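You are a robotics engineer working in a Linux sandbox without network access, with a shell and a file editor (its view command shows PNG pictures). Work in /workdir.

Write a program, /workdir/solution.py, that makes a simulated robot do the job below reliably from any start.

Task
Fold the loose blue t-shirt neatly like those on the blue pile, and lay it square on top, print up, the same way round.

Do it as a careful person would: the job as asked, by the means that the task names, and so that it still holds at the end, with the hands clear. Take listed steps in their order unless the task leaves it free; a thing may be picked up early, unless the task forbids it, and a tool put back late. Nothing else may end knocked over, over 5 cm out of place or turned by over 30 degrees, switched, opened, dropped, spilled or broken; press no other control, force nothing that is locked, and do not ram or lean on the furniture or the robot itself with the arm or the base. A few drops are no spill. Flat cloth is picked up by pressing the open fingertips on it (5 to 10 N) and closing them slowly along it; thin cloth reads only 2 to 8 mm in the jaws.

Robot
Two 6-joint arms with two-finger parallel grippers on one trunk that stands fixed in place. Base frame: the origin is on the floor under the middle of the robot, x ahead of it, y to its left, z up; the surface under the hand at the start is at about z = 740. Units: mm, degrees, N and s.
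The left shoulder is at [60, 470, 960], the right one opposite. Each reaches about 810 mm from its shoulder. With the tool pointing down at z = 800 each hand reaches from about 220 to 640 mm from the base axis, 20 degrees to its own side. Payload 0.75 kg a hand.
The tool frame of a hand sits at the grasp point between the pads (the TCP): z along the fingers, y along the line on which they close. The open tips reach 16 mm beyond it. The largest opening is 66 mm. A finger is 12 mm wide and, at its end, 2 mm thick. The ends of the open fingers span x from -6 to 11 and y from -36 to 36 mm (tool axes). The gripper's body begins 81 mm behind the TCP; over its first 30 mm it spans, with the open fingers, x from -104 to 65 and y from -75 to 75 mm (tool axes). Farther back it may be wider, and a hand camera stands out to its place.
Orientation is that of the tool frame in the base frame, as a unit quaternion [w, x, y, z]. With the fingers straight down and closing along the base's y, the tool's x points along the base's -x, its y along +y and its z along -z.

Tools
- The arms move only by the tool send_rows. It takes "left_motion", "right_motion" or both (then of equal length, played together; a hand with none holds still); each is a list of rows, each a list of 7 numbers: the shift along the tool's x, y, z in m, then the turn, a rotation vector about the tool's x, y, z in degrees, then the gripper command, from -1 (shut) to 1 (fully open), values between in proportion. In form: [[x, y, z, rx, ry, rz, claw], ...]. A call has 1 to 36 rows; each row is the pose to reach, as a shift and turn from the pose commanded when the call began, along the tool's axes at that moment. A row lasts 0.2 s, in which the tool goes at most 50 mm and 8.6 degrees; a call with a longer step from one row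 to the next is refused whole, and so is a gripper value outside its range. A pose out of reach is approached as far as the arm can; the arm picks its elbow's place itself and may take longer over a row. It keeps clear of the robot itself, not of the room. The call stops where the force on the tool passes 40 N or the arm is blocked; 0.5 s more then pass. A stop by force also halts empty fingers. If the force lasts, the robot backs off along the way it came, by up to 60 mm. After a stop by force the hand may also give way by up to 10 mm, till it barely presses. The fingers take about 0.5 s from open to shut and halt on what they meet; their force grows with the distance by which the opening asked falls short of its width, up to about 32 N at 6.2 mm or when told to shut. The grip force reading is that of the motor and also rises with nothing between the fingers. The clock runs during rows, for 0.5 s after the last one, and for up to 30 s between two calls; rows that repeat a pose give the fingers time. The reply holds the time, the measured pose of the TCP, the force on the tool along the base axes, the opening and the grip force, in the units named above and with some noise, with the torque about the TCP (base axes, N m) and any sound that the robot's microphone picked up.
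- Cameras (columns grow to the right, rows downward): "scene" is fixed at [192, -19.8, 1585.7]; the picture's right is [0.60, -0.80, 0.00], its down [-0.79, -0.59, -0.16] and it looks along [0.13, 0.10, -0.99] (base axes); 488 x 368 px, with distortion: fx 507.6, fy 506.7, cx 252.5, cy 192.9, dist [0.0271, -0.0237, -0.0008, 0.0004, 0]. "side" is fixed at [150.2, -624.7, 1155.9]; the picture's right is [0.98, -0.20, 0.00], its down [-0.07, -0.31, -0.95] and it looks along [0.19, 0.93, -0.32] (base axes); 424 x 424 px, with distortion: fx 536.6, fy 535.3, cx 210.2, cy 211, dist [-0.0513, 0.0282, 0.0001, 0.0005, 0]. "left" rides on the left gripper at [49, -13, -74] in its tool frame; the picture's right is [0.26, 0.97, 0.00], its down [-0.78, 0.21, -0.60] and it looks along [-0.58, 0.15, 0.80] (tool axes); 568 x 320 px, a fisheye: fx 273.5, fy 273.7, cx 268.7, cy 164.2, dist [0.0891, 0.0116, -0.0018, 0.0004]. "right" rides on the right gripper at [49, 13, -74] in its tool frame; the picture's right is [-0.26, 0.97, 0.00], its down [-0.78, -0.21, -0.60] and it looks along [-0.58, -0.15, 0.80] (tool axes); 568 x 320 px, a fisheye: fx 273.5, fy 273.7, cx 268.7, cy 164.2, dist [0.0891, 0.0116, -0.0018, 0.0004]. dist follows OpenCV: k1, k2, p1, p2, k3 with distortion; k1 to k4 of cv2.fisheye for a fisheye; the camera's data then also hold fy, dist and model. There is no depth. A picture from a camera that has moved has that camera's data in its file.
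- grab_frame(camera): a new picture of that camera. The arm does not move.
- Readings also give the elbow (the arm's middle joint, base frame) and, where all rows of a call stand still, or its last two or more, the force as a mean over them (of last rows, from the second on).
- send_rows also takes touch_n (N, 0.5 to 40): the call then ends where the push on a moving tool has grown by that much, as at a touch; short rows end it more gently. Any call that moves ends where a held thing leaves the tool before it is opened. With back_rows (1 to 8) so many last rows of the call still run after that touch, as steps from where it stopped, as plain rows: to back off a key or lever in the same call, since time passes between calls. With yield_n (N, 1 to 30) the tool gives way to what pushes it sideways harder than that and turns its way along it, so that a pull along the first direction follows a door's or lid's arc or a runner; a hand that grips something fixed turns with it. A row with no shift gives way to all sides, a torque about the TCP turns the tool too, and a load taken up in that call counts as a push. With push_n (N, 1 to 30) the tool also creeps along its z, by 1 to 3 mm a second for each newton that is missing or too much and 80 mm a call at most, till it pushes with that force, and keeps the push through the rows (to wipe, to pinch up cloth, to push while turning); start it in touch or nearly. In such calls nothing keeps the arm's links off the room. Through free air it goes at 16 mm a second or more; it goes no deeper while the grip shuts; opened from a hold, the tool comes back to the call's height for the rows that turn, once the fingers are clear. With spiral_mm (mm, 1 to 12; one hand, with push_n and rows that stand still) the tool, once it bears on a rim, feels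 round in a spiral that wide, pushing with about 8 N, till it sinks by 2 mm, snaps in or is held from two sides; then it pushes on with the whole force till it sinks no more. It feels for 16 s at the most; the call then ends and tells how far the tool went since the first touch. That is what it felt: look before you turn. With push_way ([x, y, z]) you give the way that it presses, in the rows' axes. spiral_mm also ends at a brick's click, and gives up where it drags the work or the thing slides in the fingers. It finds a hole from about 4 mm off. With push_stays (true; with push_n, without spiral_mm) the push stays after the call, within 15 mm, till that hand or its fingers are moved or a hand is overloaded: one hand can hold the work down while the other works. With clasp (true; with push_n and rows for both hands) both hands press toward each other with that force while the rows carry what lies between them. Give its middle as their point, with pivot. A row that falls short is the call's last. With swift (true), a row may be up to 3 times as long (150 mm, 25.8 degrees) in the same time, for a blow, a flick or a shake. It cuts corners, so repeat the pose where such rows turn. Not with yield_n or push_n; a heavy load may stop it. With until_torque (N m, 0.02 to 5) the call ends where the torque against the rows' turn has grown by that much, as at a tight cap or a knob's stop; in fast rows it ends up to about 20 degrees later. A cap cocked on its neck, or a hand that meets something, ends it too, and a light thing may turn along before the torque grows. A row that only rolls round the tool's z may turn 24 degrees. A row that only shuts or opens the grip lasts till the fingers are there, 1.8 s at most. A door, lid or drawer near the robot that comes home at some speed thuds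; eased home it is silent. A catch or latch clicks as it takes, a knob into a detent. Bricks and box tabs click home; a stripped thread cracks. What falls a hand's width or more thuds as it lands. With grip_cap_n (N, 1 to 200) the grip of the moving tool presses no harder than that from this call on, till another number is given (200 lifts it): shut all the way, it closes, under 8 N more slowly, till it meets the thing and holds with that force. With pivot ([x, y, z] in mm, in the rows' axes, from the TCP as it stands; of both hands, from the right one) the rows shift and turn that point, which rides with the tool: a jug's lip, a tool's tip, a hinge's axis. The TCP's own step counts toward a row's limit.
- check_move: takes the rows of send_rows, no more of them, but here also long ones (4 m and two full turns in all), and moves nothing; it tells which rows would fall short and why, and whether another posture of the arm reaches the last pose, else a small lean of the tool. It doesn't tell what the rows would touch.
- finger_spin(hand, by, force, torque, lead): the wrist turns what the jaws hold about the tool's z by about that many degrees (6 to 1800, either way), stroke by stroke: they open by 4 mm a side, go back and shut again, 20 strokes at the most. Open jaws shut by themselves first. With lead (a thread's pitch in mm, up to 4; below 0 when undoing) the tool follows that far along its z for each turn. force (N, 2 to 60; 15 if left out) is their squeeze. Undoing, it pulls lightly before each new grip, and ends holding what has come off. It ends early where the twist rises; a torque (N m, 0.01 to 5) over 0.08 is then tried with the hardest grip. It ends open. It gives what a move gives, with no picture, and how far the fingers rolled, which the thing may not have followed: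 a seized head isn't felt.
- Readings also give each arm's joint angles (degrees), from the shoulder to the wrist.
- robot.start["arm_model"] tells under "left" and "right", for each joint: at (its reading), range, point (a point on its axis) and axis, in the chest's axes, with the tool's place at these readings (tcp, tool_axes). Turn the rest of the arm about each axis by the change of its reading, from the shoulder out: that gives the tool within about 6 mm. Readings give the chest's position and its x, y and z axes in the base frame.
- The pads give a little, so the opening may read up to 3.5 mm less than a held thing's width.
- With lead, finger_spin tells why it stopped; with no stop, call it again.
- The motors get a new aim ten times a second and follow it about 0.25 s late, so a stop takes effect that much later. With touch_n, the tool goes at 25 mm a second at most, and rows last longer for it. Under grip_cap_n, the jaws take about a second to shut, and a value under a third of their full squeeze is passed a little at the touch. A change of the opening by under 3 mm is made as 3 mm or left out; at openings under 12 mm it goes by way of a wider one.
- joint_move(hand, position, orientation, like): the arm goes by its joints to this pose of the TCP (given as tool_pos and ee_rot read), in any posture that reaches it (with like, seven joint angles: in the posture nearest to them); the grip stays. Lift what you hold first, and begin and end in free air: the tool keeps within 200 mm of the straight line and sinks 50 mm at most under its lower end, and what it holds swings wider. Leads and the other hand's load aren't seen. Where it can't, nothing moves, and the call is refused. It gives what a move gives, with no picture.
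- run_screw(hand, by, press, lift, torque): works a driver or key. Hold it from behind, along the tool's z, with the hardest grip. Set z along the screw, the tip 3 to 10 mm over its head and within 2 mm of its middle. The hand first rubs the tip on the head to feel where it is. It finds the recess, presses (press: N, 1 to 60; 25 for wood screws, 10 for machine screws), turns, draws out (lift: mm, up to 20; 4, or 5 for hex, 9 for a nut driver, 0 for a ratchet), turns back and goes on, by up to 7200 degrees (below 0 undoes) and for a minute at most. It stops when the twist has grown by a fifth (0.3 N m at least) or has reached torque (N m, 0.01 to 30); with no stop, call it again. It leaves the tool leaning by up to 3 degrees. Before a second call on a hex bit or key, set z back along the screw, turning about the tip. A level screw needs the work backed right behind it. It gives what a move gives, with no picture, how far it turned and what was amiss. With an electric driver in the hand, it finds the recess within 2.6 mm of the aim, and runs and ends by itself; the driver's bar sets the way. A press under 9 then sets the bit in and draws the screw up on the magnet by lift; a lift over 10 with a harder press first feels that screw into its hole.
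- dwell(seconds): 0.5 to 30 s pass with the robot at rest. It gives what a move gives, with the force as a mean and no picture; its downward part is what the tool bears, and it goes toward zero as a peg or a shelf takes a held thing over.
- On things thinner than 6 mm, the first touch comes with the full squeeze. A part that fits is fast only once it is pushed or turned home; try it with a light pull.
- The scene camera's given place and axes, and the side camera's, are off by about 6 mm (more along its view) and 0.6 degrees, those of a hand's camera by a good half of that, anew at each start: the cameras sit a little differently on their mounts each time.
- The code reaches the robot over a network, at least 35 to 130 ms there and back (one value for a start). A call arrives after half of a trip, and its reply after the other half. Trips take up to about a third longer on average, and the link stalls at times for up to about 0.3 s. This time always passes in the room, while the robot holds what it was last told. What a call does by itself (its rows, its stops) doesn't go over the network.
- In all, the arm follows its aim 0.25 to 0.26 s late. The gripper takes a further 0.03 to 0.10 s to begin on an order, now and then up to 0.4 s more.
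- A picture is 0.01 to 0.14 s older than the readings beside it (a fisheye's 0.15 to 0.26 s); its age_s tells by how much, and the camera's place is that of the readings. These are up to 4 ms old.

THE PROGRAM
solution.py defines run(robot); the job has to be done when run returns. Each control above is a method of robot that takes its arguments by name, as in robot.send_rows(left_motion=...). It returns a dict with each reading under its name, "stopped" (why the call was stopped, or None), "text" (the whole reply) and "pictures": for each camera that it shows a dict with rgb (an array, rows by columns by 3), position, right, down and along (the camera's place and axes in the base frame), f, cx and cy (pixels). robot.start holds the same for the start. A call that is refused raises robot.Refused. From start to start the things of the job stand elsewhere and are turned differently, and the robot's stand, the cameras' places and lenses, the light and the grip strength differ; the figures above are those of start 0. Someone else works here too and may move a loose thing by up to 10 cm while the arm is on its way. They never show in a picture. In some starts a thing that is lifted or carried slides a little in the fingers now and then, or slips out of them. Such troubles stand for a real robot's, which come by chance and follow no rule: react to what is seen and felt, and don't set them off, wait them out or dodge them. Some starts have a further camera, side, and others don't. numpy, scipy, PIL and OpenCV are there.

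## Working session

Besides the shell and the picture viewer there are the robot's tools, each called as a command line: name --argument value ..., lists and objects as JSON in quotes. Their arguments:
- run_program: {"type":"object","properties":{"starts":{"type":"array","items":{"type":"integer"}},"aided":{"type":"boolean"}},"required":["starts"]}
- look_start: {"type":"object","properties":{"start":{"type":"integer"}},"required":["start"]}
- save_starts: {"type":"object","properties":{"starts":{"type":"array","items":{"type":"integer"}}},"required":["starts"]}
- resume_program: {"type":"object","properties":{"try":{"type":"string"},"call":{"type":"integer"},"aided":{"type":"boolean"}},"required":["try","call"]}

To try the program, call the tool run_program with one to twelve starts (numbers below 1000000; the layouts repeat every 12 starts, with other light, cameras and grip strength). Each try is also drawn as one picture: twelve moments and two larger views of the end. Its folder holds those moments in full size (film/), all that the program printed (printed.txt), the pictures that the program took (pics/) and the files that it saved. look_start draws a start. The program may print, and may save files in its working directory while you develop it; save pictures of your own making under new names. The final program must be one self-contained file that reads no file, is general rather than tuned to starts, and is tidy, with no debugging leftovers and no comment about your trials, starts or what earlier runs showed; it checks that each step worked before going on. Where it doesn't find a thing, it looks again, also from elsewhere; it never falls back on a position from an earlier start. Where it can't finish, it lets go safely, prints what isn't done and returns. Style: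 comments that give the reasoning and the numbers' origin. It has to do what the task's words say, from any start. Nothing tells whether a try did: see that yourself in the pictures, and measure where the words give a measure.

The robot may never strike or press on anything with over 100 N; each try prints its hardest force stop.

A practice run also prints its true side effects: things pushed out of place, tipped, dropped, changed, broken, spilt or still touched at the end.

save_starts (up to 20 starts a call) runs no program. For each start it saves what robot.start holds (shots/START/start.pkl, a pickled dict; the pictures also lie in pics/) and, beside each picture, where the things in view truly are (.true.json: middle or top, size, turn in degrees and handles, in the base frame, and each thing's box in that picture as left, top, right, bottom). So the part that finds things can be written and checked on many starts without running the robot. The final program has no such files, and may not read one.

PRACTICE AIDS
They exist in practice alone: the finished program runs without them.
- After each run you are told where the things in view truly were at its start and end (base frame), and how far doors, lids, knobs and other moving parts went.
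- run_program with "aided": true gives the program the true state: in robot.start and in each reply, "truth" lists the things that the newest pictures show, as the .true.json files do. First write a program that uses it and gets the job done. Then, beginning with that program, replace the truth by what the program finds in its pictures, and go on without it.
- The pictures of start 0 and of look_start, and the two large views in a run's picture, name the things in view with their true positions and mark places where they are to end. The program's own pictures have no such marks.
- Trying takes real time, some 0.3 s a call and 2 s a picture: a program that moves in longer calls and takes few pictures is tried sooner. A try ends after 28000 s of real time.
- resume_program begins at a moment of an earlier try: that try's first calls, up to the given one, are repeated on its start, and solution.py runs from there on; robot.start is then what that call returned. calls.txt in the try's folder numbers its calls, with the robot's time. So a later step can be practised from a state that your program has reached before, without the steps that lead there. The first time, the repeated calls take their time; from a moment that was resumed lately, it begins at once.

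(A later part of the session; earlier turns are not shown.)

View /workdir/m.png

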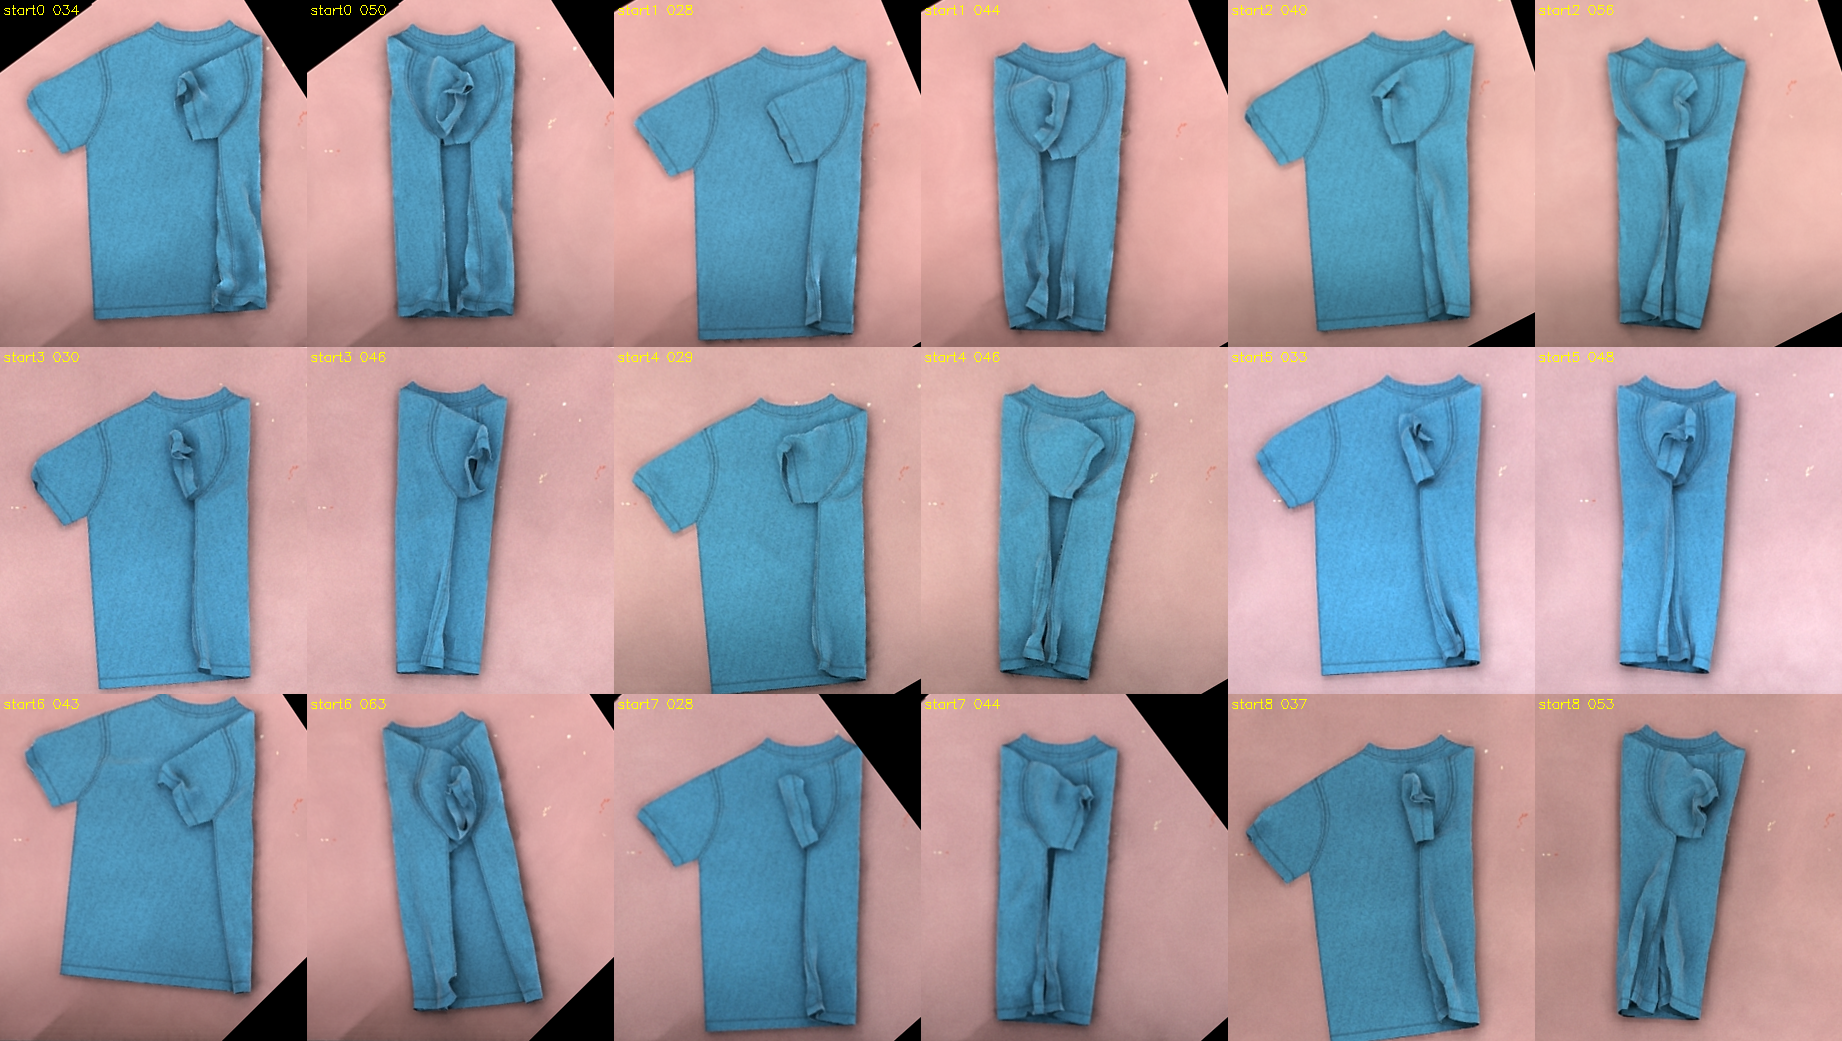

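```bash
cd /workdir; ls; ls dev; cat mk.py; cat dev/lib2.py
```

```text
an2.py
an3.py
an4.py
cv.py
dev
geo.py
m.png
mk.py
mm.py
mont.py
ov.py
pics
runs
shots
solution.py
start0
t1.py
tv.py
tv2.py
zv.py
e1.py
e10.py
e11.py
e2.py
e3.py
e4.py
e5.py
e6.py
e7.py
e8.py
e9.py
f1.py
kin.py
lib0.py
lib1.py
lib2.py
r.py
see.py
import sys,pickle,glob,os
keys={tuple(pickle.load(open(f,'rb'))['left_tool_pos']):int(f.split('/')[1]) for f in glob.glob('shots/*/start.pkl')}
src=''.join(open('dev/'+a+'.py').read()+'\n' for a in sys.argv[1:])
src+=f"KEYS={keys!r}\ndef which(robot):\n    p=np.array(robot.start['left_tool_pos']);return KEYS[min(KEYS,key=lambda k:np.linalg.norm(p-k))]\n"
open('solution.py','w').write(src);compile(src,'s','exec')
import numpy as np, cv2
from scipy.spatial.transform import Rotation as Rot
H=('left','right');SG={'left':1,'right':-1}
SH={h:np.array([60,470.*SG[h],960]) for h in H}
def log(*a):
    with open('log.txt','a') as f: print(*a,file=f)
def ori(az,tilt,roll=0):
    return Rot.from_euler('ZYZ',[az,180-tilt,roll],degrees=True)
def quat(q): return Rot.from_quat([q[1],q[2],q[3],q[0]])
def grip(w): return -1.0 if w<=0 else min(1.,w/33-1)
def azim(h,p): return np.degrees(np.arctan2(p[1]-SH[h][1],p[0]-SH[h][0]))
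def stretch(h,p,R): return np.linalg.norm(p-R.apply([0,0,200])-SH[h])
HULL=np.array([(x,y,-81) for x in(-37,25) for y in(-73,73)]+[(61,y,z) for y in(-25,25) for z in (-62,-86)]+[(x,y,-55) for x in(-25,25) for y in(-37,37)]+[(0,y,16) for y in(-20,20)],float)
def wallgap(p,R):
    P=p+R.apply(HULL);return np.maximum(P[:,0]-175,P[:,2]-830).min()
TIP=np.array([2.,0,16])
def tcp(tip,R): return np.asarray(tip,float)-R.apply(TIP)
def lean(h,tip,R,reach=590):
    "tilt R about the axis across the arm until the wrist is in reach"
    a=np.radians(azim(h,tip));ax=np.array([np.sin(a),-np.cos(a),0])
    for t in np.arange(0,70,0.5):
        Q=Rot.from_rotvec(ax*np.radians(t))*R
        if stretch(h,tcp(tip,Q),Q)<=reach:break
    return Q
def pinch_ori(h,p,az_pref,wall=8,reach=590,span=70):
    best=None
    for az in np.arange(az_pref-span,az_pref+span+1,5):
        for t in np.arange(0,48,2):
            R=ori(az,t);q=tcp(np.r_[p[:2],732],R)
            if stretch(h,q,R)<=reach and wallgap(q,R)>=wall:
                c=abs(az-az_pref)*0.5+t
                if best is None or c<best[0]:best=(float(c),float(az),float(t))
                break
    return best
class Bot:
    def __init__(s,robot):
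        s.r=robot; s.last=robot.start
        s.p={h:np.array(s.last[h+'_tool_pos'],float) for h in H} if 'left_tool_pos' in s.last else None
        if s.p is None:
            s.last=robot.dwell(seconds=0.5);s.p={h:np.array(s.last[h+'_tool_pos'],float) for h in H}
        s.R={h:quat(s.last[h+'_ee_rot']) for h in H}
        s.g={h:1.0 if s.last[h+'_gripper_width']>64 else (-1.0 if s.last[h+'_grasp_force']>4 else grip(s.last[h+'_gripper_width'])) for h in H}
    def pos(s,h): return np.array(s.last[h+'_tool_pos'],float)
    def w(s,h): return s.last[h+'_gripper_width']
    def fz(s,h): return s.last[h+'_contact_force'][2]
    def show(s,tag,hs=H):
        l=s.last
        log(tag,'t',l['time_s'],l['stopped'] or '',*[f"| {h[0]} {s.p[h].round(0)} e{(s.pos(h)-s.p[h]).round(0)} F{np.round(l[h+'_contact_force'])} w{l[h+'_gripper_width']} {l[h+'_grasp_force']}" for h in hs])
    def play(s,paths,**kw):
        n=max(len(v) for v in paths.values())
        paths={h:list(v)+[v[-1]]*(n-len(v)) for h,v in paths.items()}
        out={h:[] for h in paths};prev={h:(s.p[h],s.R[h],s.g[h]) for h in paths}
        for i in range(n):
            k=int(max(np.ceil(max(1e-3,np.linalg.norm(v[i][0]-prev[h][0])/48,np.degrees((v[i][1]*prev[h][1].inv()).magnitude())/8.4)) for h,v in paths.items()))
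            for h,v in paths.items():
                p0,R0,g0=prev[h];p,R,g=v[i];w=(R*R0.inv()).as_rotvec()
                out[h]+=[(p0+(p-p0)*u,Rot.from_rotvec(w*u)*R0,g) for u in np.arange(1,k+1)/k];prev[h]=v[i]
        paths=out;n=len(next(iter(out.values())))
        for i in range(0,n,36):
            a={}
            for h,v in paths.items():
                Ri=s.R[h].inv()
                a[h+'_motion']=[[*map(float,Ri.apply(p-s.p[h])/1000),*map(float,(Ri*R).as_rotvec(degrees=True)),float(g)] for p,R,g in v[i:i+36]]
            s.last=s.r.send_rows(**a,**kw)
            for h,v in paths.items(): s.p[h],s.R[h],s.g[h]=v[i:i+36][-1]
            short=[l for l in s.last['text'].split('\n') if 'out of reach' in l]
            if s.last['stopped'] or short:
                log('STOP',s.last['stopped'],short)
                for h in paths: s.p[h]=s.pos(h);s.R[h]=quat(s.last[h+'_ee_rot'])
                break
        return s.last
    def go(s,step=45,n=None,hold=0,kw={},**t):
        T={}
        for h,v in t.items():
            p,R,g=(list(v)+[None,None])[:3]
            T[h]=(s.p[h] if p is None else np.array(p,float),s.R[h] if R is None else R,s.g[h] if g is None else g)
        n=n or int(max(1,*[np.ceil(max(np.linalg.norm(p-s.p[h])/step,np.degrees((R*s.R[h].inv()).magnitude())/8)) for h,(p,R,g) in T.items()]))
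        P={}
        for h,(p,R,g) in T.items():
            w=(R*s.R[h].inv()).as_rotvec()
            P[h]=[(s.p[h]+(p-s.p[h])*u,Rot.from_rotvec(w*u)*s.R[h],g) for u in np.arange(1,n+1)/n]
            P[h]+=[P[h][-1]]*hold
        return s.play(P,**kw)
    def snap(s,*c):
        return [s.r.grab_frame(camera=k) for k in c if k!='side' or s.side]
    side=True
def pinch(b,T,opening=32,force=13,top=744,snap=False):
    "T: hand -> (xy, R)"
    b.go(**{h:(tcp(np.r_[p[:2],top+85],R),R,grip(opening)) for h,(p,R) in T.items()})
    b.go(step=25,**{h:(tcp(np.r_[p[:2],top+2],R),) for h,(p,R) in T.items()});b.show('near',T)
    for k in range(6):
        d={}
        for h,(p,R) in T.items():
            e=force-b.fz(h)
            if e>2:
                d[h]=(b.p[h]-[0,0,np.clip(e*0.9,3,7)],)
        if not d:break
        b.go(n=1,**d);b.show('down',T)
    if snap:b.snap(*T)
    b.play({h:[(b.p[h],b.R[h],grip(w)) for w in list(np.arange(opening-5,12,-5))+[0]] for h in T});b.show('shut',T)
    if snap:b.snap(*T)
def release(b,hs,opening=24):
    b.play({h:[(b.p[h],b.R[h],grip(opening))]+[(b.p[h]+[0,0,z],b.R[h],grip(opening)) for z in (20,50,90)] for h in hs})
def park(b):
    b.go(left=([300,560,1010],ori(-50,0)),right=([300,-520,1010],ori(50,0)))
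def frame(t):
    c=np.array(t['own_corners']);hem=(c[0]+c[1])/2;u=np.array(t['neck'])-hem;u[2]=0;u/=np.linalg.norm(u);v=np.array([-u[1],u[0],0])
    return mkframe(hem,np.degrees(np.arctan2(u[1],u[0])))
def mkframe(o,ang):
    a_=np.radians(ang);u=np.array([np.cos(a_),np.sin(a_)]);v=np.array([-u[1],u[0]]);o=np.array(o[:2],float)
    f=lambda a,l,z=0:np.array([*(o+u*a+v*l),z]);f.ang=ang;f.o=o
    return f
def shirt(rep): return [x for x in rep['truth'] if x['name']=='blue t-shirt'][0]
def pile(rep): return max([x for x in rep['truth'] if x['name']!='blue t-shirt'],key=lambda t:t['centre'][2])
```

```bash
cd /workdir; cat dev/see.py; cat dev/f1.py
```

```text
def project(p,P):
    d=np.asarray(P,float)-np.asarray(p['position'])
    x,y,z=(d@np.asarray(p[k]) for k in ('right','down','along'))
    k=np.asarray(p.get('dist',[0]*5),float)
    if p.get('model')=='fisheye':
        r=np.hypot(x,y)+1e-9;t=np.arctan2(r,z);t2=t*t
        td=t*(1+t2*(k[0]+t2*(k[1]+t2*(k[2]+t2*k[3]))));a,b=x/r*td,y/r*td;ok=t<1.35
    else:
        ok=z>1;z=np.where(ok,z,1);x=x/z;y=y/z;r2=x*x+y*y;ok&=r2<1.2
        s=1+r2*(k[0]+r2*(k[1]+r2*k[4]))
        a=x*s+2*k[2]*x*y+k[3]*(r2+2*x*x);b=y*s+k[2]*(r2+2*y*y)+2*k[3]*x*y
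    return np.where(ok,p['cx']+p['f']*a,-1e4).astype('f4'),np.where(ok,p['cy']+p.get('fy',p['f'])*b,-1e4).astype('f4')
def evidence(p):
    im=cv2.GaussianBlur(np.ascontiguousarray(p['rgb']).astype('f4'),(0,0),0.9)
    R,G,B=im[...,0],im[...,1],im[...,2];u=(R-G)/(R+G+10)
    blue=(u<-0.11)
    blue=cv2.morphologyEx(blue.astype('u1'),cv2.MORPH_OPEN,np.ones((3,3)))
    from scipy import ndimage
    blue=ndimage.binary_fill_holes(blue)
    ground=np.maximum(np.clip((u-0.03)/0.03,0,1),(G>170))
    return np.where(blue,1,-ground).astype('f4')
def plan(p,img,F,z,ra,rl,step):
    A,L=np.meshgrid(np.arange(ra[0],ra[1]+1e-6,step),np.arange(rl[0],rl[1]+1e-6,step),indexing='ij')
    t=np.radians(F.ang);c,s=np.cos(t),np.sin(t)
    P=np.stack([F.o[0]+A*c-L*s,F.o[1]+A*s+L*c,np.full_like(A,z)],-1)
    return cv2.remap(img,*project(p,P),cv2.INTER_LINEAR),A,L
def raster(poly,a0,l0,shape,step):
    m=np.zeros(shape,'u1');cv2.fillPoly(m,[np.round((np.asarray(poly)-[a0,l0])[:,::-1]/step*16).astype('i4')],1,cv2.LINE_8,4)
    return m.astype('f4')*2-1
HALF=[(0,166.5),(262,166),(250,203),(344,253),(405,138),(436,68),(448,53),(437,25)]
SHIRT=np.array(HALF+[(434,0)]+[(a,-l) for a,l in HALF[::-1]],float)
def match(p,poly,F,at,size,reach,turns,z=742,step=1.5,sigma=None,ev=None):
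    "best frame for poly near F; the window of +-size lies round F(*at)"
    ev=evidence(p) if ev is None else ev
    size=round(size/step)*step;reach=round(reach/step)*step
    C=mkframe(F(*at),F.ang);E,A,L=plan(p,ev,C,z,(-size,size),(-size,size),step)
    if sigma:E=E*np.exp(-(A*A+L*L)/(2*sigma**2)).astype('f4')
    tot=np.abs(E).sum()+1e-6;n=round(2*(size+reach)/step)+1;best=None
    for t in turns:
        c,s=np.cos(np.radians(t)),np.sin(np.radians(t))
        M=raster((poly-at)@np.array([[c,s],[-s,c]]),-size-reach,-size-reach,(n,n),step)
        S=cv2.matchTemplate(M,E,cv2.TM_CCORR)/tot
        d=reach-np.arange(len(S))*step
        S2=S-0.01*((d[:,None]**2+d**2)/reach**2)-0.00003*t*t*(sigma is not None)
        i,j=np.unravel_index(S2.argmax(),S.shape)
        if best is None or S2[i,j]>best[0]:best=(S2[i,j],S[i,j],d[i],d[j],t)
    _,q,da,dl,t=best
    return mkframe(mkframe(C(da,dl),F.ang+t)(-at[0],-at[1]),F.ang+t),float(q)
def find_shirt(p):
    ev=evidence(p);F=mkframe((220,0),0);at=np.array([225.,0])
    F,q=match(p,SHIRT,F,at,330,200,range(-45,46,5),step=6,ev=ev)
    return match(p,SHIRT,F,at,290,15,np.arange(-4,4.1,0.5),step=1.5,ev=ev)
TOP=744
def truth(b,tag):
    t=[x for x in b.last.get('truth',[]) if x['name']=='blue t-shirt']
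    if t:log('TRUTH',tag,{k:v for k,v in t[0].items() if k in('corners','top_z','own_corners','neck')})
def picture(b,cam):
    rep=b.r.grab_frame(camera=cam)
    if 'truth' in rep:b.last['truth']=rep['truth']
    return rep['pictures'][cam]
class Grip:
    def __init__(s,poly,F,edge,out,az,tilt=None,opening=44,gap=11):
        s.poly,s.F,s.edge,s.az,s.tilt,s.opening=poly,F,np.array(edge,float),az,tilt,opening
        s.at=s.edge-np.array([np.cos(np.radians(out)),np.sin(np.radians(out))])*(opening/2-gap)
    def R(s,h):
        return ori(s.F.ang+s.az,s.tilt) if s.tilt is not None else ori(*pinch_ori(h,s.F(*s.at),s.F.ang+s.az,span=20,wall=-99)[1:])
def clear(h,tip,R,g=-1.,m=8):
    p=tcp(tip,R)
    while wallgap(p,R)<m:p=p+[1,0,0]
    return (p,R,g)
def aim(b,G):
    R={h:g.R(h) for h,g in G.items()}
    hi={h:[clear(h,g.F(*g.at,TOP+90),R[h],grip(g.opening))] for h,g in G.items()}
    n=len(range(0,1));b.play({h:hi[h]+[clear(h,g.F(*g.at,TOP+z),R[h],grip(g.opening)) for z in (50,22)] for h,g in G.items()})
    for h,g in G.items():
        F,q=match(picture(b,h),g.poly,g.F,g.edge,80,36,np.arange(-12,12.1,2),step=1,sigma=40)
        d=F(*g.edge)-g.F(*g.edge);log('aim',h,d[:2].round(0),round(F.ang-g.F.ang),round(q,2))
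        g.F=mkframe(g.F.o+d[:2],g.F.ang);g.yaw=F.ang-g.F.ang;g.Q=R[h]
        e=b.pos(h)-b.p[h];g.e=np.r_[e[:2],0]
def pinch(b,G,force=12,snap=True):
    aim(b,G)
    P={}
    for h,g in G.items():
        a=np.radians(azim(h,g.F(*g.at)));tip=g.F(*g.at)-g.e-2*np.array([np.cos(a),np.sin(a),0])
        P[h]=[clear(h,tip+[0,0,TOP+z],g.Q,grip(g.opening),4) for z in (20,8,-2,-9)]
    b.play(P)
    for k in range(5):
        d={h:(b.p[h]-[0,0,np.clip((force-b.fz(h))*1.1,3,7)],) for h in G if force-b.fz(h)>1.5}
        if not d:break
        b.go(n=1,**d)
    b.show('down',G)
    if snap:b.snap(*G)
    b.play({h:[(b.p[h],b.R[h],-1)] for h in G},grip_cap_n=25);b.show('shut',G)
    return [h for h in G if b.w(h)<0.6]
def take(b,G):
    for k in range(3):
        miss=pinch(b,G,12+2*k)
        if not miss:return True
        log('MISS',miss);G={h:G[h] for h in miss}
        b.play({h:[(b.p[h]+[0,0,25],b.R[h],grip(g.opening))] for h,g in G.items()})
    return False
def sleeve(F,s,v):
    e,az,gap={0:((344,253),-17,9),1:((315,238),28,11),2:((352,238),-40,10)}[v]
    return Grip(SHIRT,F,(e[0],s*e[1]),s*(90+az),s*az,gap=gap)
def hem(F,s):
    h='left' if s<0 else 'right';best=None
    for a in range(20,120,3):
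        for d in range(0,56,5):
            o=pinch_ori(h,F(a,s*158),F.ang+s*d,wall=10,span=0)
            if o and o[2]<=42:
                c=a*0.6+d*0.5+o[2]*0.3
                if best is None or c<best[0]:best=(c,a,s*d,o[2])
    log('hem',best)
    return Grip(SHIRT,F,(best[1],s*166.5),s*90,best[2],best[3],gap=12)
def drag(b,G,T):
    "each held point goes from its own frame to frame T"
    P={};n=int(max(np.linalg.norm(T(*g.at)-g.F(*g.at)) for g in G.values())/18)+3
    ref=np.mean([g.at for g in G.values()],axis=0)
    for h,g in G.items():
        c0,c1=g.F(*ref),T(*ref);P[h]=[];R0=b.R[h];R1=ori(T.ang+g.az,0)
        for u in np.linspace(0,1,n):
            F=mkframe(c0+(c1-c0)*u,g.F.ang+(T.ang-g.F.ang)*u);tip=F(*(g.at-ref),TOP+12)
            P[h].append(clear(h,tip,lean(h,tip,Rot.from_rotvec((R1*R0.inv()).as_rotvec()*u)*R0)))
        g.F=T
    b.play(P);b.show('drag',G)
def flip(b,G,s,T,lfs):
    P={}
    for h,g in G.items():
        a,l=g.at[0],abs(g.at[1]);lf=lfs[h];d=l-lf;P[h]=[]
        for th in np.linspace(0,np.pi,17)[1:]:
            u=th/np.pi;tip=T(a,s*(lf+d*np.cos(th)),TOP+12+0.65*d*np.sin(th)+4*u)
            P[h].append(clear(h,tip,lean(h,tip,ori(T.ang+g.az*(1-1.7*u),0))))
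    b.play(P);b.show('end')
    release(b,H,30)
def folded(s,lf=91):
    P=SHIRT.copy();P[:,0]=np.where((s*P[:,1]>lf)&(P[:,0]>100),np.maximum(P[:,0],424),P[:,0]);P[:,1]=s*np.minimum(s*P[:,1],lf);return P
def run(robot):
    b=Bot(robot);k=which(robot);v=k%3;log('variant',v)
    park(b);F,q=find_shirt(picture(b,'scene'))
    G={h:sleeve(F,SG[h],v) for h in H};take(b,G)
    T=mkframe((245,15),0);drag(b,G,T)
    release(b,['left'],30);picture(b,'scene');truth(b,'centred')
    g=hem(T,-1);take(b,{'left':g});G['left']=g
    T=mkframe((238,-50),0);drag(b,G,T);flip(b,G,-1,T,{'left':101,'right':111})
    park(b);p=picture(b,'scene');truth(b,'first')
    F,q=match(p,folded(-1),T,np.array([225.,40]),290,45,np.arange(-10,10.1,1),step=2);log('F',F.o,F.ang,q)
    G={'left':sleeve(F,1,v),'right':hem(F,1)};take(b,G)
    T=mkframe((238,10),0);drag(b,G,T);flip(b,G,1,T,{'right':101,'left':111})
    park(b);p=picture(b,'scene');truth(b,'second')
```

```bash
cd /workdir; cat dev/e9.py; cat dev/e10.py; cat dev/kin.py; cat geo.py; cat tv2.py zv.py mm.py
```

```text
def halfA(b,W,w,a0=414,end=22,inset=10,hk=0.65):
    G={}
    for h in H:
        s=SG[h];p=W(a0,s*(w-inset));o=pinch_ori(h,p,W.ang-s*45,span=10);log(h,o);G[h]=(p,o)
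    pinch(b,{h:(p,ori(*o[1:])) for h,(p,o) in G.items()},36,snap=True)
    P={};af=(a0+end)/2;d=a0-af
    for h,(p,o) in G.items():
        s=SG[h];P[h]=[]
        for th in np.linspace(0,np.pi,25)[1:]:
            u=th/np.pi
            z=744+hk*d*np.sin(th)+22*u+(12*np.cos(th) if th<np.pi/2 else 0)
            tip=W(af+d*np.cos(th),s*(w-inset),z)
            k=np.clip((u-0.1)/0.7,0,1)
            R=lean(h,tip,ori(o[1]*(1-k)+k*(W.ang-s*140),o[2]*(1-k)+k*30+8*np.sin(k*np.pi)));P[h].append((tcp(tip,R),R,-1.))
    b.play({h:v[:12] for h,v in P.items()});b.show('mid');b.snap('scene','side')
    b.play({h:v[12:] for h,v in P.items()});b.show('end');b.snap('scene','side')
    release(b,H);park(b);b.snap('scene','side');log(shirt(b.last))
def run(robot):
    b=Bot(robot)
    W=mkframe((204.5,-47.5),2.6)
    halfA(b,W,83)
def rows(h,pts):
    P=[]
    for tip,az in pts:
        Q=lean(h,tip,ori(az,0));P.append((tcp(tip,Q),Q,-1))
    return P
def grab(b,W,opening=40,a0=-5):
    h='left';p=W(a0,0);o=pinch_ori(h,p,W.ang-90,span=0);log(o)
    pinch(b,{h:(p,ori(*o[1:]))},opening,snap=True)
def finish(b):
    release(b,['left'],30)
    b.go(left=([300,400,1040],ori(0,0)));b.snap('left')
    b.go(left=([300,680,1010],ori(-30,0)));b.snap('scene','side','left');log(shirt(b.last))
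def hang(b,W,Pf,L=230):
    h='left';grab(b,W)
    b.play({h:rows(h,[(W(a,0,z),W.ang-90) for a,z in ((-5,790),(-10,830),(-25,870),(-45,910),(-60,950),(-70,990))])});b.show('up',[h]);b.snap('scene','side')
    t0=W(-70,0,990);t1=Pf(L+60,0,1045);P=[]
    for u in np.linspace(0,1,25)[1:]:
        tip=t0+(t1-t0)*u;tip[2]=min(1045,990+u*250);P.append((tip,(1-u)*(W.ang-90)+u*(Pf.ang+90)))
    b.play({h:rows(h,P)});b.show('over',[h]);b.snap('scene','side')
    P=rows(h,[(Pf(a,0,z),Pf.ang+90) for a,z in ((L+60,1010),(L+55,980),(L+45,950),(L+20,930),(L-10,915),(L-40,900),(L-70,885),(L-100,870),(L-130,855),(L-160,842),(L-185,832),(25,826),(8,822))])
    b.play({h:P[:7]});b.show('brush',[h]);b.snap('scene','side')
    b.play({h:P[7:]});b.show('laid',[h]);b.snap('scene','side')
    finish(b)
def tow(b,W,Pf,L=230,ell=165):
    h='left';grab(b,W)
    A0=W(-ell,0)[:2];th0=np.radians(W.ang);A2=Pf(L+ell+10,0)[:2];d=lambda t:np.array([np.cos(t),np.sin(t)])
    A1=A0+d(th0)*200;M=np.array([A2[0]-10,A2[1]-260])
    # axle path: smooth curve
    ts=np.linspace(0,1,30)[1:,None];B=(1-ts)**3*A0+3*ts*(1-ts)**2*(A0+d(th0)*260)+3*ts**2*(1-ts)*(A2-[0,330])+ts**3*A2
    th=np.unwrap(np.arctan2(*np.gradient(B,axis=0).T[::-1]))
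    P=[(np.r_[a+ell*d(t),765],np.degrees(t)-90) for a,t in zip(B,th)]
    b.play({h:rows(h,P[:15])});b.show('tow',[h]);b.snap('scene','side')
    b.play({h:rows(h,P[15:])});b.show('tow',[h]);b.snap('scene','side','left')
    P=[(np.r_[A2+ell*d(t),765+95*min(1,1.3*u)],np.degrees(t)-90) for u,t in zip(np.linspace(0,1,15),np.linspace(th[-1],np.radians(Pf.ang+180),15))]
    b.play({h:rows(h,P)});b.show('pivot',[h]);b.snap('scene','side','left')
    P=rows(h,[(Pf(a,0,z),Pf.ang+90) for a,z in ((L-10,860),(L-40,860),(L-70,855),(L-100,848),(L-130,840),(L-160,832),(L-185,826),(25,824),(8,822))])
    b.play({h:P[:4]});b.show('brush',[h]);b.snap('scene','side')
    b.play({h:P[4:]});b.show('laid',[h]);b.snap('scene','side')
    finish(b)
W0=mkframe((417,-37),4);Pf0=mkframe(mkframe((408,385),21)(-112,0),21)
def finish(b):
    release(b,['left'],30)
    c=Pf0(112,0)
    for az,t in ((90,-45),):
        R=ori(az,t);cam=np.r_[c[:2],1130];b.go(left=(cam-R.apply([49,-13,-74]),R,1.0));b.snap('left')
    log(shirt(b.last),pile(b.r.start))
def tow1(b,W,Pf,L=230,ell=165):
    h='left';grab(b,W)
    A0=W(-ell,0)[:2];th0=np.radians(W.ang);A2=Pf(L+ell+20,0)[:2];d=lambda t:np.array([np.cos(t),np.sin(t)])
    ts=np.linspace(0,1,30)[1:,None];B=(1-ts)**3*A0+3*ts*(1-ts)**2*(A0+d(th0)*260)+3*ts**2*(1-ts)*(A2-[0,330])+ts**3*A2
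    th=np.unwrap(np.arctan2(*np.gradient(B,axis=0).T[::-1]))
    P=[(np.r_[a+ell*d(t),765],np.degrees(t)-90) for a,t in zip(B,th)]
    b.play({h:rows(h,P)});b.show('tow',[h]);b.snap('left');log(shirt(b.last))
    P=[(np.r_[A2+ell*d(t),765],np.degrees(t)-90) for u,t in zip(np.linspace(0,1,15),np.linspace(th[-1],np.radians(Pf.ang+180),15))]
    b.play({h:rows(h,P)});b.show('pivot',[h]);b.snap('scene','left');log(shirt(b.last))
    P=rows(h,[(Pf(a,0,z),Pf.ang+90) for a,z in ((L+18,795),(L+12,825),(L,850),(L-20,855),(L-45,850),(L-70,845),(L-100,838),(L-130,832),(L-160,828),(L-185,826),(25,824),(0,822))])
    b.play({h:P[:6]});b.show('brush',[h]);b.snap('scene','left');log(shirt(b.last))
    b.play({h:P[6:]});b.show('laid',[h])
    finish(b)
def tow2(b,W,Pf,L=230,ell=165):
    h='left';p=W(-5,0);R=lean(h,np.r_[p[:2],735],ori(W.ang+90,0));b.go(left=([350,200,950],ori(30,0)));pinch(b,{h:(p,R)},40)
    d=lambda t:np.array([np.cos(t),np.sin(t)]);A0=W(-ell,0)[:2];th0=np.radians(W.ang)
    A1=A0+d(th0)*200
    P=[(np.r_[A0+(A1-A0)*u+ell*d(th0),765],W.ang+90) for u in np.linspace(0,1,8)]
    P+=[(np.r_[A1+ell*d(t),765],np.degrees(t)+90) for t in np.linspace(th0,np.radians(Pf.ang-180),22)]
    b.play({h:rows(h,P)});b.show('pivot',[h])
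    release(b,[h],30);park(b);b.snap('scene');log(shirt(b.last))
import numpy as np
from scipy.spatial.transform import Rotation as Rot
class Kin:
    def __init__(s,start,h):
        m=start['arm_model'][h];k=[0,1,3,4,5,6]
        c=np.array(start['chest position']);A=np.array(start['chest axes'])
        s.q0=np.array(m['at'])[k];s.pt=c+np.array(m['point'])[k]@A;s.ax=np.array(m['axis'])[k]@A
        s.ax/=np.linalg.norm(s.ax,axis=1)[:,None]
        s.p0=c+np.array(m['tcp'])@A;s.R0=Rot.from_matrix((np.array(m['tool_axes'])@A).T).as_matrix();s.rng=np.array(m['range'])[k]
    def fk(s,q,jac=False):
        R=np.eye(3);t=np.zeros(3);pts=[];axs=[]
        for p,a,d in zip(s.pt,s.ax,np.radians(q-s.q0)):
            pts.append(R@p+t);axs.append(R@a)
            Q=Rot.from_rotvec(a*d).as_matrix();t=t+R@(p-Q@p);R=R@Q
        P=R@s.p0+t
        if jac: return P,R@s.R0,np.vstack([np.cross(axs,P-np.array(pts)).T,np.array(axs).T])
        return P,R@s.R0
    def ik(s,p,R,q):
        q=np.array(q,float)
        for _ in range(40):
            P,Q,J=s.fk(q,True);e=np.r_[p-P,200*Rot.from_matrix(R@Q.T).as_rotvec()];J[3:]*=200
            if np.abs(e).max()<0.02:break
            q+=np.clip(np.degrees(np.linalg.solve(J.T@J+4*np.eye(6),J.T@e)),-15,15)
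        return q
import numpy as np,cv2,pickle,json
def project(p,P):
    P=np.asarray(P,float);d=P-np.asarray(p['position'])
    x=d@np.asarray(p['right']);y=d@np.asarray(p['down']);z=d@np.asarray(p['along'])
    k=np.asarray(p.get('dist',[0]*5),float)
    if p.get('model')=='fisheye':
        r=np.hypot(x,y)+1e-9;t=np.arctan2(r,z);t2=t*t
        td=t*(1+t2*(k[0]+t2*(k[1]+t2*(k[2]+t2*k[3]))));a,b=x/r*td,y/r*td;ok=t<1.35
    else:
        ok=z>1;z=np.where(ok,z,1);x=x/z;y=y/z;r2=x*x+y*y;ok&=r2<1.2
        s=1+r2*(k[0]+r2*(k[1]+r2*k[4]))
        a=x*s+2*k[2]*x*y+k[3]*(r2+2*x*x);b=y*s+k[2]*(r2+2*y*y)+2*k[3]*x*y
    return np.where(ok,p['cx']+p['f']*a,-1e4),np.where(ok,p['cy']+p.get('fy',p['f'])*b,-1e4)
def top(p,z=742,xr=(50,850),yr=(-500,750),s=1.0):
    xs=np.arange(xr[1],xr[0],-s);ys=np.arange(yr[1],yr[0],-s)
    Y,X=np.meshgrid(ys,xs);u,v=project(p,np.stack([X,Y,np.full_like(X,z)],-1))
    return cv2.remap(np.ascontiguousarray(p['rgb'][:,:,::-1]),u.astype('f4'),v.astype('f4'),cv2.INTER_CUBIC)
def grid(im,xr=(50,850),yr=(-500,750),s=1.0,step=100):
    for x in range(-1000,1000,step):
        if xr[0]<x<xr[1]:
            r=int((xr[1]-x)/s);im[r,::4]=255;cv2.putText(im,str(x),(0,r),0,0.4,(0,255,255),1)
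    for y in range(-1000,1000,step):
        if yr[0]<y<yr[1]:
            c=int((yr[1]-y)/s);im[::4,c]=255;cv2.putText(im,str(y),(c,10),0,0.4,(0,255,255),1)
    return im
def start(i): return pickle.load(open(f'/workdir/shots/{i}/start.pkl','rb'))
def loadpic(fn):
    p=json.load(open(fn[:-4]+'.json'));p['rgb']=cv2.imread(fn)[:,:,::-1];return p
# usage: tv2.py run_prefix idxlist scale cols xr yr
import sys,glob,os;from geo import *
idx=eval(sys.argv[2]);sc=float(sys.argv[3]);cols=int(sys.argv[4]);xr=eval(sys.argv[5]);yr=eval(sys.argv[6]);ims=[]
for r in sorted(glob.glob(f'/workdir/runs/{sys.argv[1]}*')):
    fs=sorted(glob.glob(r+'/pics/*scene.png'))
    for i in idx:
        if i<len(fs):
            f=fs[i];im=top(loadpic(f),745,xr,yr,sc);cv2.putText(im,os.path.basename(r)[4:]+' '+os.path.basename(f)[:3],(3,14),0,0.45,(0,255,255),1);ims.append(im)
while len(ims)%cols:ims.append(ims[0]*0)
cv2.imwrite('/workdir/m.png',np.vstack([np.hstack(ims[i:i+cols]) for i in range(0,len(ims),cols)]))
# usage: zv.py z xlo xhi ylo yhi scale cols files...
import sys,glob,os;from geo import *
z,x0,x1,y0,y1,sc=map(float,sys.argv[1:7]);cols=int(sys.argv[7]);ims=[]
for a in sys.argv[8:]:
  for f in sorted(glob.glob('/workdir/runs/'+a.replace(':','/pics/')+'*.png')):
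    im=top(loadpic(f),z,(x0,x1),(y0,y1),sc);cv2.putText(im,f.split('/')[-3]+' '+os.path.basename(f)[:-4],(3,14),0,0.45,(0,255,255),1);ims.append(im)
while len(ims)%cols:ims.append(ims[0]*0)
cv2.imwrite('/workdir/m.png',np.vstack([np.hstack(ims[i:i+cols]) for i in range(0,len(ims),cols)]))
# usage: mm.py cols scale run:cams:lo:hi ...
import sys,glob,cv2,numpy as np,os
cols=int(sys.argv[1]);sc=float(sys.argv[2]);fs=[]
for a in sys.argv[3:]:
    r,cams,lo,hi=(a.split(':')+['0','9999'])[:4] if a.count(':')<3 else a.split(':')
    for d in sorted(glob.glob(f'/workdir/runs/{r}')):
        fs+=[f for f in sorted(glob.glob(d+'/pics/*.png')) if os.path.basename(f)[:-4].split('_')[1] in cams.split(',') and int(lo)<=int(os.path.basename(f).split('_')[0])<=int(hi)]
w,h=int(568*sc),int(330*sc)
C=np.zeros((h*((len(fs)+cols-1)//cols),w*cols,3),np.uint8)
for k,f in enumerate(fs):
    im=cv2.imread(f);s=min(w/im.shape[1],h/im.shape[0]);im=cv2.resize(im,(int(im.shape[1]*s),int(im.shape[0]*s)),interpolation=cv2.INTER_AREA if s<1 else cv2.INTER_CUBIC)
    cv2.putText(im,f.split('/')[-3].split('start')[-1]+':'+os.path.basename(f)[:-4],(3,14),0,0.45,(0,255,255),1)
    C[k//cols*h:k//cols*h+im.shape[0],k%cols*w:k%cols*w+im.shape[1]]=im
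cv2.imwrite('/workdir/m.png',C);print(len(fs),C.shape)
```

```bash
cd /workdir; ls runs | tail -12; python tv2.py 016 "[3]" 1.0 5 "(180,760)" "(-170,190)"; cat runs/016_start4/log.txt; cat runs/016_start6/log.txt | cut -c1-260
```

```text
015_start5
015_start6
015_start7
016_start0
016_start1
016_start2
016_start3
016_start4
016_start5
016_start6
016_start7
016_start8
variant 1
aim left [-13.   4.] 4 0.99
aim right [-4. -9.] -4 0.99
down t 8.2  | l [544. 279. 745.] e[ 4. -6. 13.] F[-4.  1. 13.] w43.5 0.0 | r [ 522. -201.  744.] e[ 5.  4. 12.] F[-3. -2. 12.] w43.5 0.0
shut t 9.4  | l [544. 279. 745.] e[  4. -13.  13.] F[-8.  0. 11.] w3.8 22.0 | r [ 522. -201.  744.] e[ 4.  9. 12.] F[-3. -1. 12.] w2.7 22.0
drag t 11.0  | l [567. 244. 772.] e[-2. -3. -1.] F[-15.   6.   2.] w3.8 21.9 | r [ 567. -214.  772.] e[-4.  4. -0.] F[-17.  -8.   3.] w2.4 22.1
TRUTH centred {'corners': [[584.0, -222.0, 752.0], [591.0, 258.0, 745.0], [252.0, 187.0, 742.0], [241.0, -146.0, 742.0]], 'top_z': 771.0, 'own_corners': [[241.0, -146.0, 742.0], [252.0, 187.0, 742.0], [591.0, 258.0, 745.0], [576.0, -226.0, 757.0]], 'neck': [665.0, 5.0, 742.0]}
hem (43.300000000000004, 32, -35, 22.0)
aim left [ 2. 25.] 2 0.98
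down t 18.3  | l [ 275. -111.  744.] e[ 4. -3. 12.] F[-4. 13. 13.] w43.7 0.1
shut t 24.0  | l [ 275. -111.  744.] e[ 8. -3. 13.] F[-2. 11. 11.] w5.1 2.0
drag t 26.2  | l [ 269. -199.  770.] e[ 3.  0. -0.] F[-2.  6.  4.] w1.9 21.5 | r [ 560. -279.  772.] e[ -5.   3. -12.] F[17.  7. -6.] w2.7 22.1
end t 30.4  | l [271. -94. 776.] e[ 1. -1.  2.] F[-2.  4.  3.] w1.9 22.4 | r [556. -46. 776.] e[3. 1. 5.] F[3. 3. 4.] w2.4 22.0
TRUTH first {'corners': [[221.0, -158.0, 746.0], [630.0, -150.0, 744.0], [527.0, 193.0, 746.0], [195.0, 75.0, 742.0]], 'top_z': 771.0, 'own_corners': [[234.0, -86.0, 762.0], [195.0, 75.0, 742.0], [527.0, 193.0, 746.0], [563.0, -37.0, 764.0]], 'neck': [637.0, -49.0, 742.0]}
F [212.34242264 -77.45783004] 5.0 0.9619331955909729
hem (30.0, 50, 0, 0.0)
aim left [-10.  -1.] 4 0.97
aim right [-8. -6.] 2 1.0
down t 47.6  | l [498. 182. 744.] e[ 4. -3. 14.] F[-4.  3. 16.] w44.6 1.2 | r [242.  70. 748.] e[ 5.  3. 11.] F[ 0.  0. 12.] w45.1 1.7
shut t 49.2  | l [498. 182. 744.] e[ 6. -6. 14.] F[-2.  1. 12.] w4.6 21.8 | r [242.  70. 748.] e[ 6.  5. 11.] F[-3. -8.  9.] w3.2 21.8
drag t 51.4  | l [560. 239. 772.] e[-2. -2.  1.] F[-15.   6.   2.] w4.6 21.6 | r [288. 160. 771.] e[ 1. -1.  0.] F[ -7. -18.   4.] w3.0 22.4
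end t 55.2  | l [555.   8. 775.] e[2. 2. 2.] F[-8.  8.  3.] w4.3 22.2 | r [290.  56. 776.] e[ -1.  -2. -12.] F[10. 23. -5.] w3.0 22.0
TRUTH second {'corners': [[627.0, -92.0, 744.0], [648.0, 99.0, 745.0], [229.0, 100.0, 743.0], [219.0, -30.0, 745.0]], 'top_z': 768.0, 'own_corners': [[242.0, 29.0, 761.0], [249.0, 65.0, 764.0], [575.0, -47.0, 762.0], [576.0, 29.0, 755.0]], 'neck': [648.0, 7.0, 742.0]}
variant 0
aim left [-24.   0.] 6 0.99
aim right [-22.  -5.] -6 0.99
down t 8.7  | l [539. 180. 748.] e[ 4. -4. 11.] F[ 6. -4. 11.] w43.9 0.0 | r [ 554. -311.  744.] e[ 4.  2. 13.] F[-5. -1. 13.] w44.1 0.0
shut t 11.2  | l [539. 180. 748.] e[ 2. -8. 11.] F[-8.  4.  8.] w2.9 30.1 | r [ 554. -311.  744.] e[ 2. 12. 14.] F[-10.  -2.  14.] w2.5 30.0
drag t 13.4  | l [587. 255. 772.] e[-2. -4.  1.] F[-18.   6.   2.] w2.9 30.0 | r [ 587. -225.  772.] e[-2.  3.  2.] F[-17.  -8.   3.] w2.5 30.3
TRUTH centred {'corners': [[269.0, -156.0, 742.0], [609.0, -217.0, 755.0], [613.0, 238.0, 746.0], [264.0, 177.0, 742.0]], 'top_z': 770.0, 'own_corners': [[269.0, -156.0, 742.0], [264.0, 177.0, 742.0], [595.0, 248.0, 747.0], [591.0, -221.0, 763.0]], 'neck': [68
hem (43.300000000000004, 32, -35, 22.0)
aim left [ 17. -18.] 4 1.0
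STOP None ['left hand out of reach, approached as far as the arm can: row 1 (row 1: joint 2 at its end (1 is at the shoulder); short by 8.0 mm and 0.0 degrees)']
down t 21.3  | l [ 288. -150.  782.] e[ 0. -3. 11.] F[-10.  32.  11.] w43.9 0.0
shut t 23.2  | l [ 288. -150.  782.] e[-2. -0. -2.] F[-2.  9.  6.] w0.0 18.7
MISS ['left']
STOP stopped in row 2 (left hand): the force on the tool passed its limit at 40 N (the readings are from after the stop); the commanded pose is now the measured one ['left hand out of reach, approached as far as the arm can: row 1 (row 1: joint 2 at its end (1
aim left [ 0. -4.] 0 1.0
STOP None ['left hand out of reach, approached as far as the arm can: row 2 (row 2: joint 2 at its end (1 is at the shoulder); short by 40.0 mm and 2.0 degrees)']
down t 31.0  | l [ 288. -162.  804.] e[-1.  1. -5.] F[-2.  7.  7.] w43.9 0.0
STOP stopped in row 1 (left hand): the force on the tool passed its limit at 40 N (the readings are from after the stop); the commanded pose is now the measured one []
shut t 32.9 stopped in row 1 (left hand): the force on the tool passed its limit at 40 N (the readings are from after the stop); the commanded pose is now the measured one | l [ 288. -161.  804.] e[0. 0. 0.] F[-4. 14.  1.] w3.4 0.0
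drag t 34.7  | l [ 269. -199.  770.] e[-1. -2.  7.] F[-1. -1.  3.] w0.0 21.4 | r [ 580. -290.  772.] e[-4.  4. -9.] F[18.  7. -6.] w2.5 30.0
end t 38.5  | l [271. -94. 776.] e[-1. -3.  5.] F[ 2. -6.  2.] w0.0 21.1 | r [575. -36. 775.] e[-1.  2. 10.] F[-9. -7.  3.] w2.3 30.2
TRUTH first {'corners': [[256.0, -143.0, 754.0], [679.0, -143.0, 743.0], [629.0, 181.0, 748.0], [282.0, 144.0, 742.0]], 'top_z': 763.0, 'own_corners': [[253.0, -122.0, 748.0], [282.0, 144.0, 742.0], [619.0, 184.0, 747.0], [576.0, -12.0, 760.0]], 'neck': [689.0
F [279.05143501 -26.26197158] -6.0 0.9524251818656921
hem (32.2, 20, 20, 34.0)
aim left [-19.  -5.] 4 0.96
aim right [-16.  10.] 0 1.0
STOP None ['right hand out of reach, approached as far as the arm can: row 1 (row 1: joint 2 at its end (1 is at the shoulder); short by 6.0 mm and 0.0 degrees)']
down t 53.1  | l [620. 180. 748.] e[ 6. -5. 15.] F[ 2.  0. 13.] w43.9 0.0 | r [295. 137. 752.] e[1. 1. 6.] F[-1.  6. 11.] w44.9 1.4
shut t 55.4  | l [620. 180. 748.] e[  3. -13.  14.] F[10. -6. 12.] w2.3 30.2 | r [295. 137. 752.] e[ 6. -0.  7.] F[ -3. -15.  10.] w2.3 26.5
drag t 57.8  | l [580. 250. 772.] e[ -5.  -7. -11.] F[ 2. -1. -3.] w2.3 30.0 | r [258. 162. 771.] e[  4.  -6. -13.] F[ 5. 14.  0.] w2.1 26.0
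end t 61.6  | l [574.  -2. 774.] e[-1. -2.  3.] F[-8.  6.  4.] w2.3 29.7 | r [260.  55. 776.] e[ -2.  -3. -14.] F[ 6. 16.  2.] w2.3 25.7
TRUTH second {'corners': [[246.0, -121.0, 754.0], [663.0, -28.0, 743.0], [662.0, 109.0, 742.0], [227.0, 67.0, 742.0]], 'top_z': 776.0, 'own_corners': [[239.0, -99.0, 748.0], [248.0, 6.0, 754.0], [556.0, 1.0, 767.0], [531.0, 51.0, 756.0]], 'neck': [654.0, 53.0,
```

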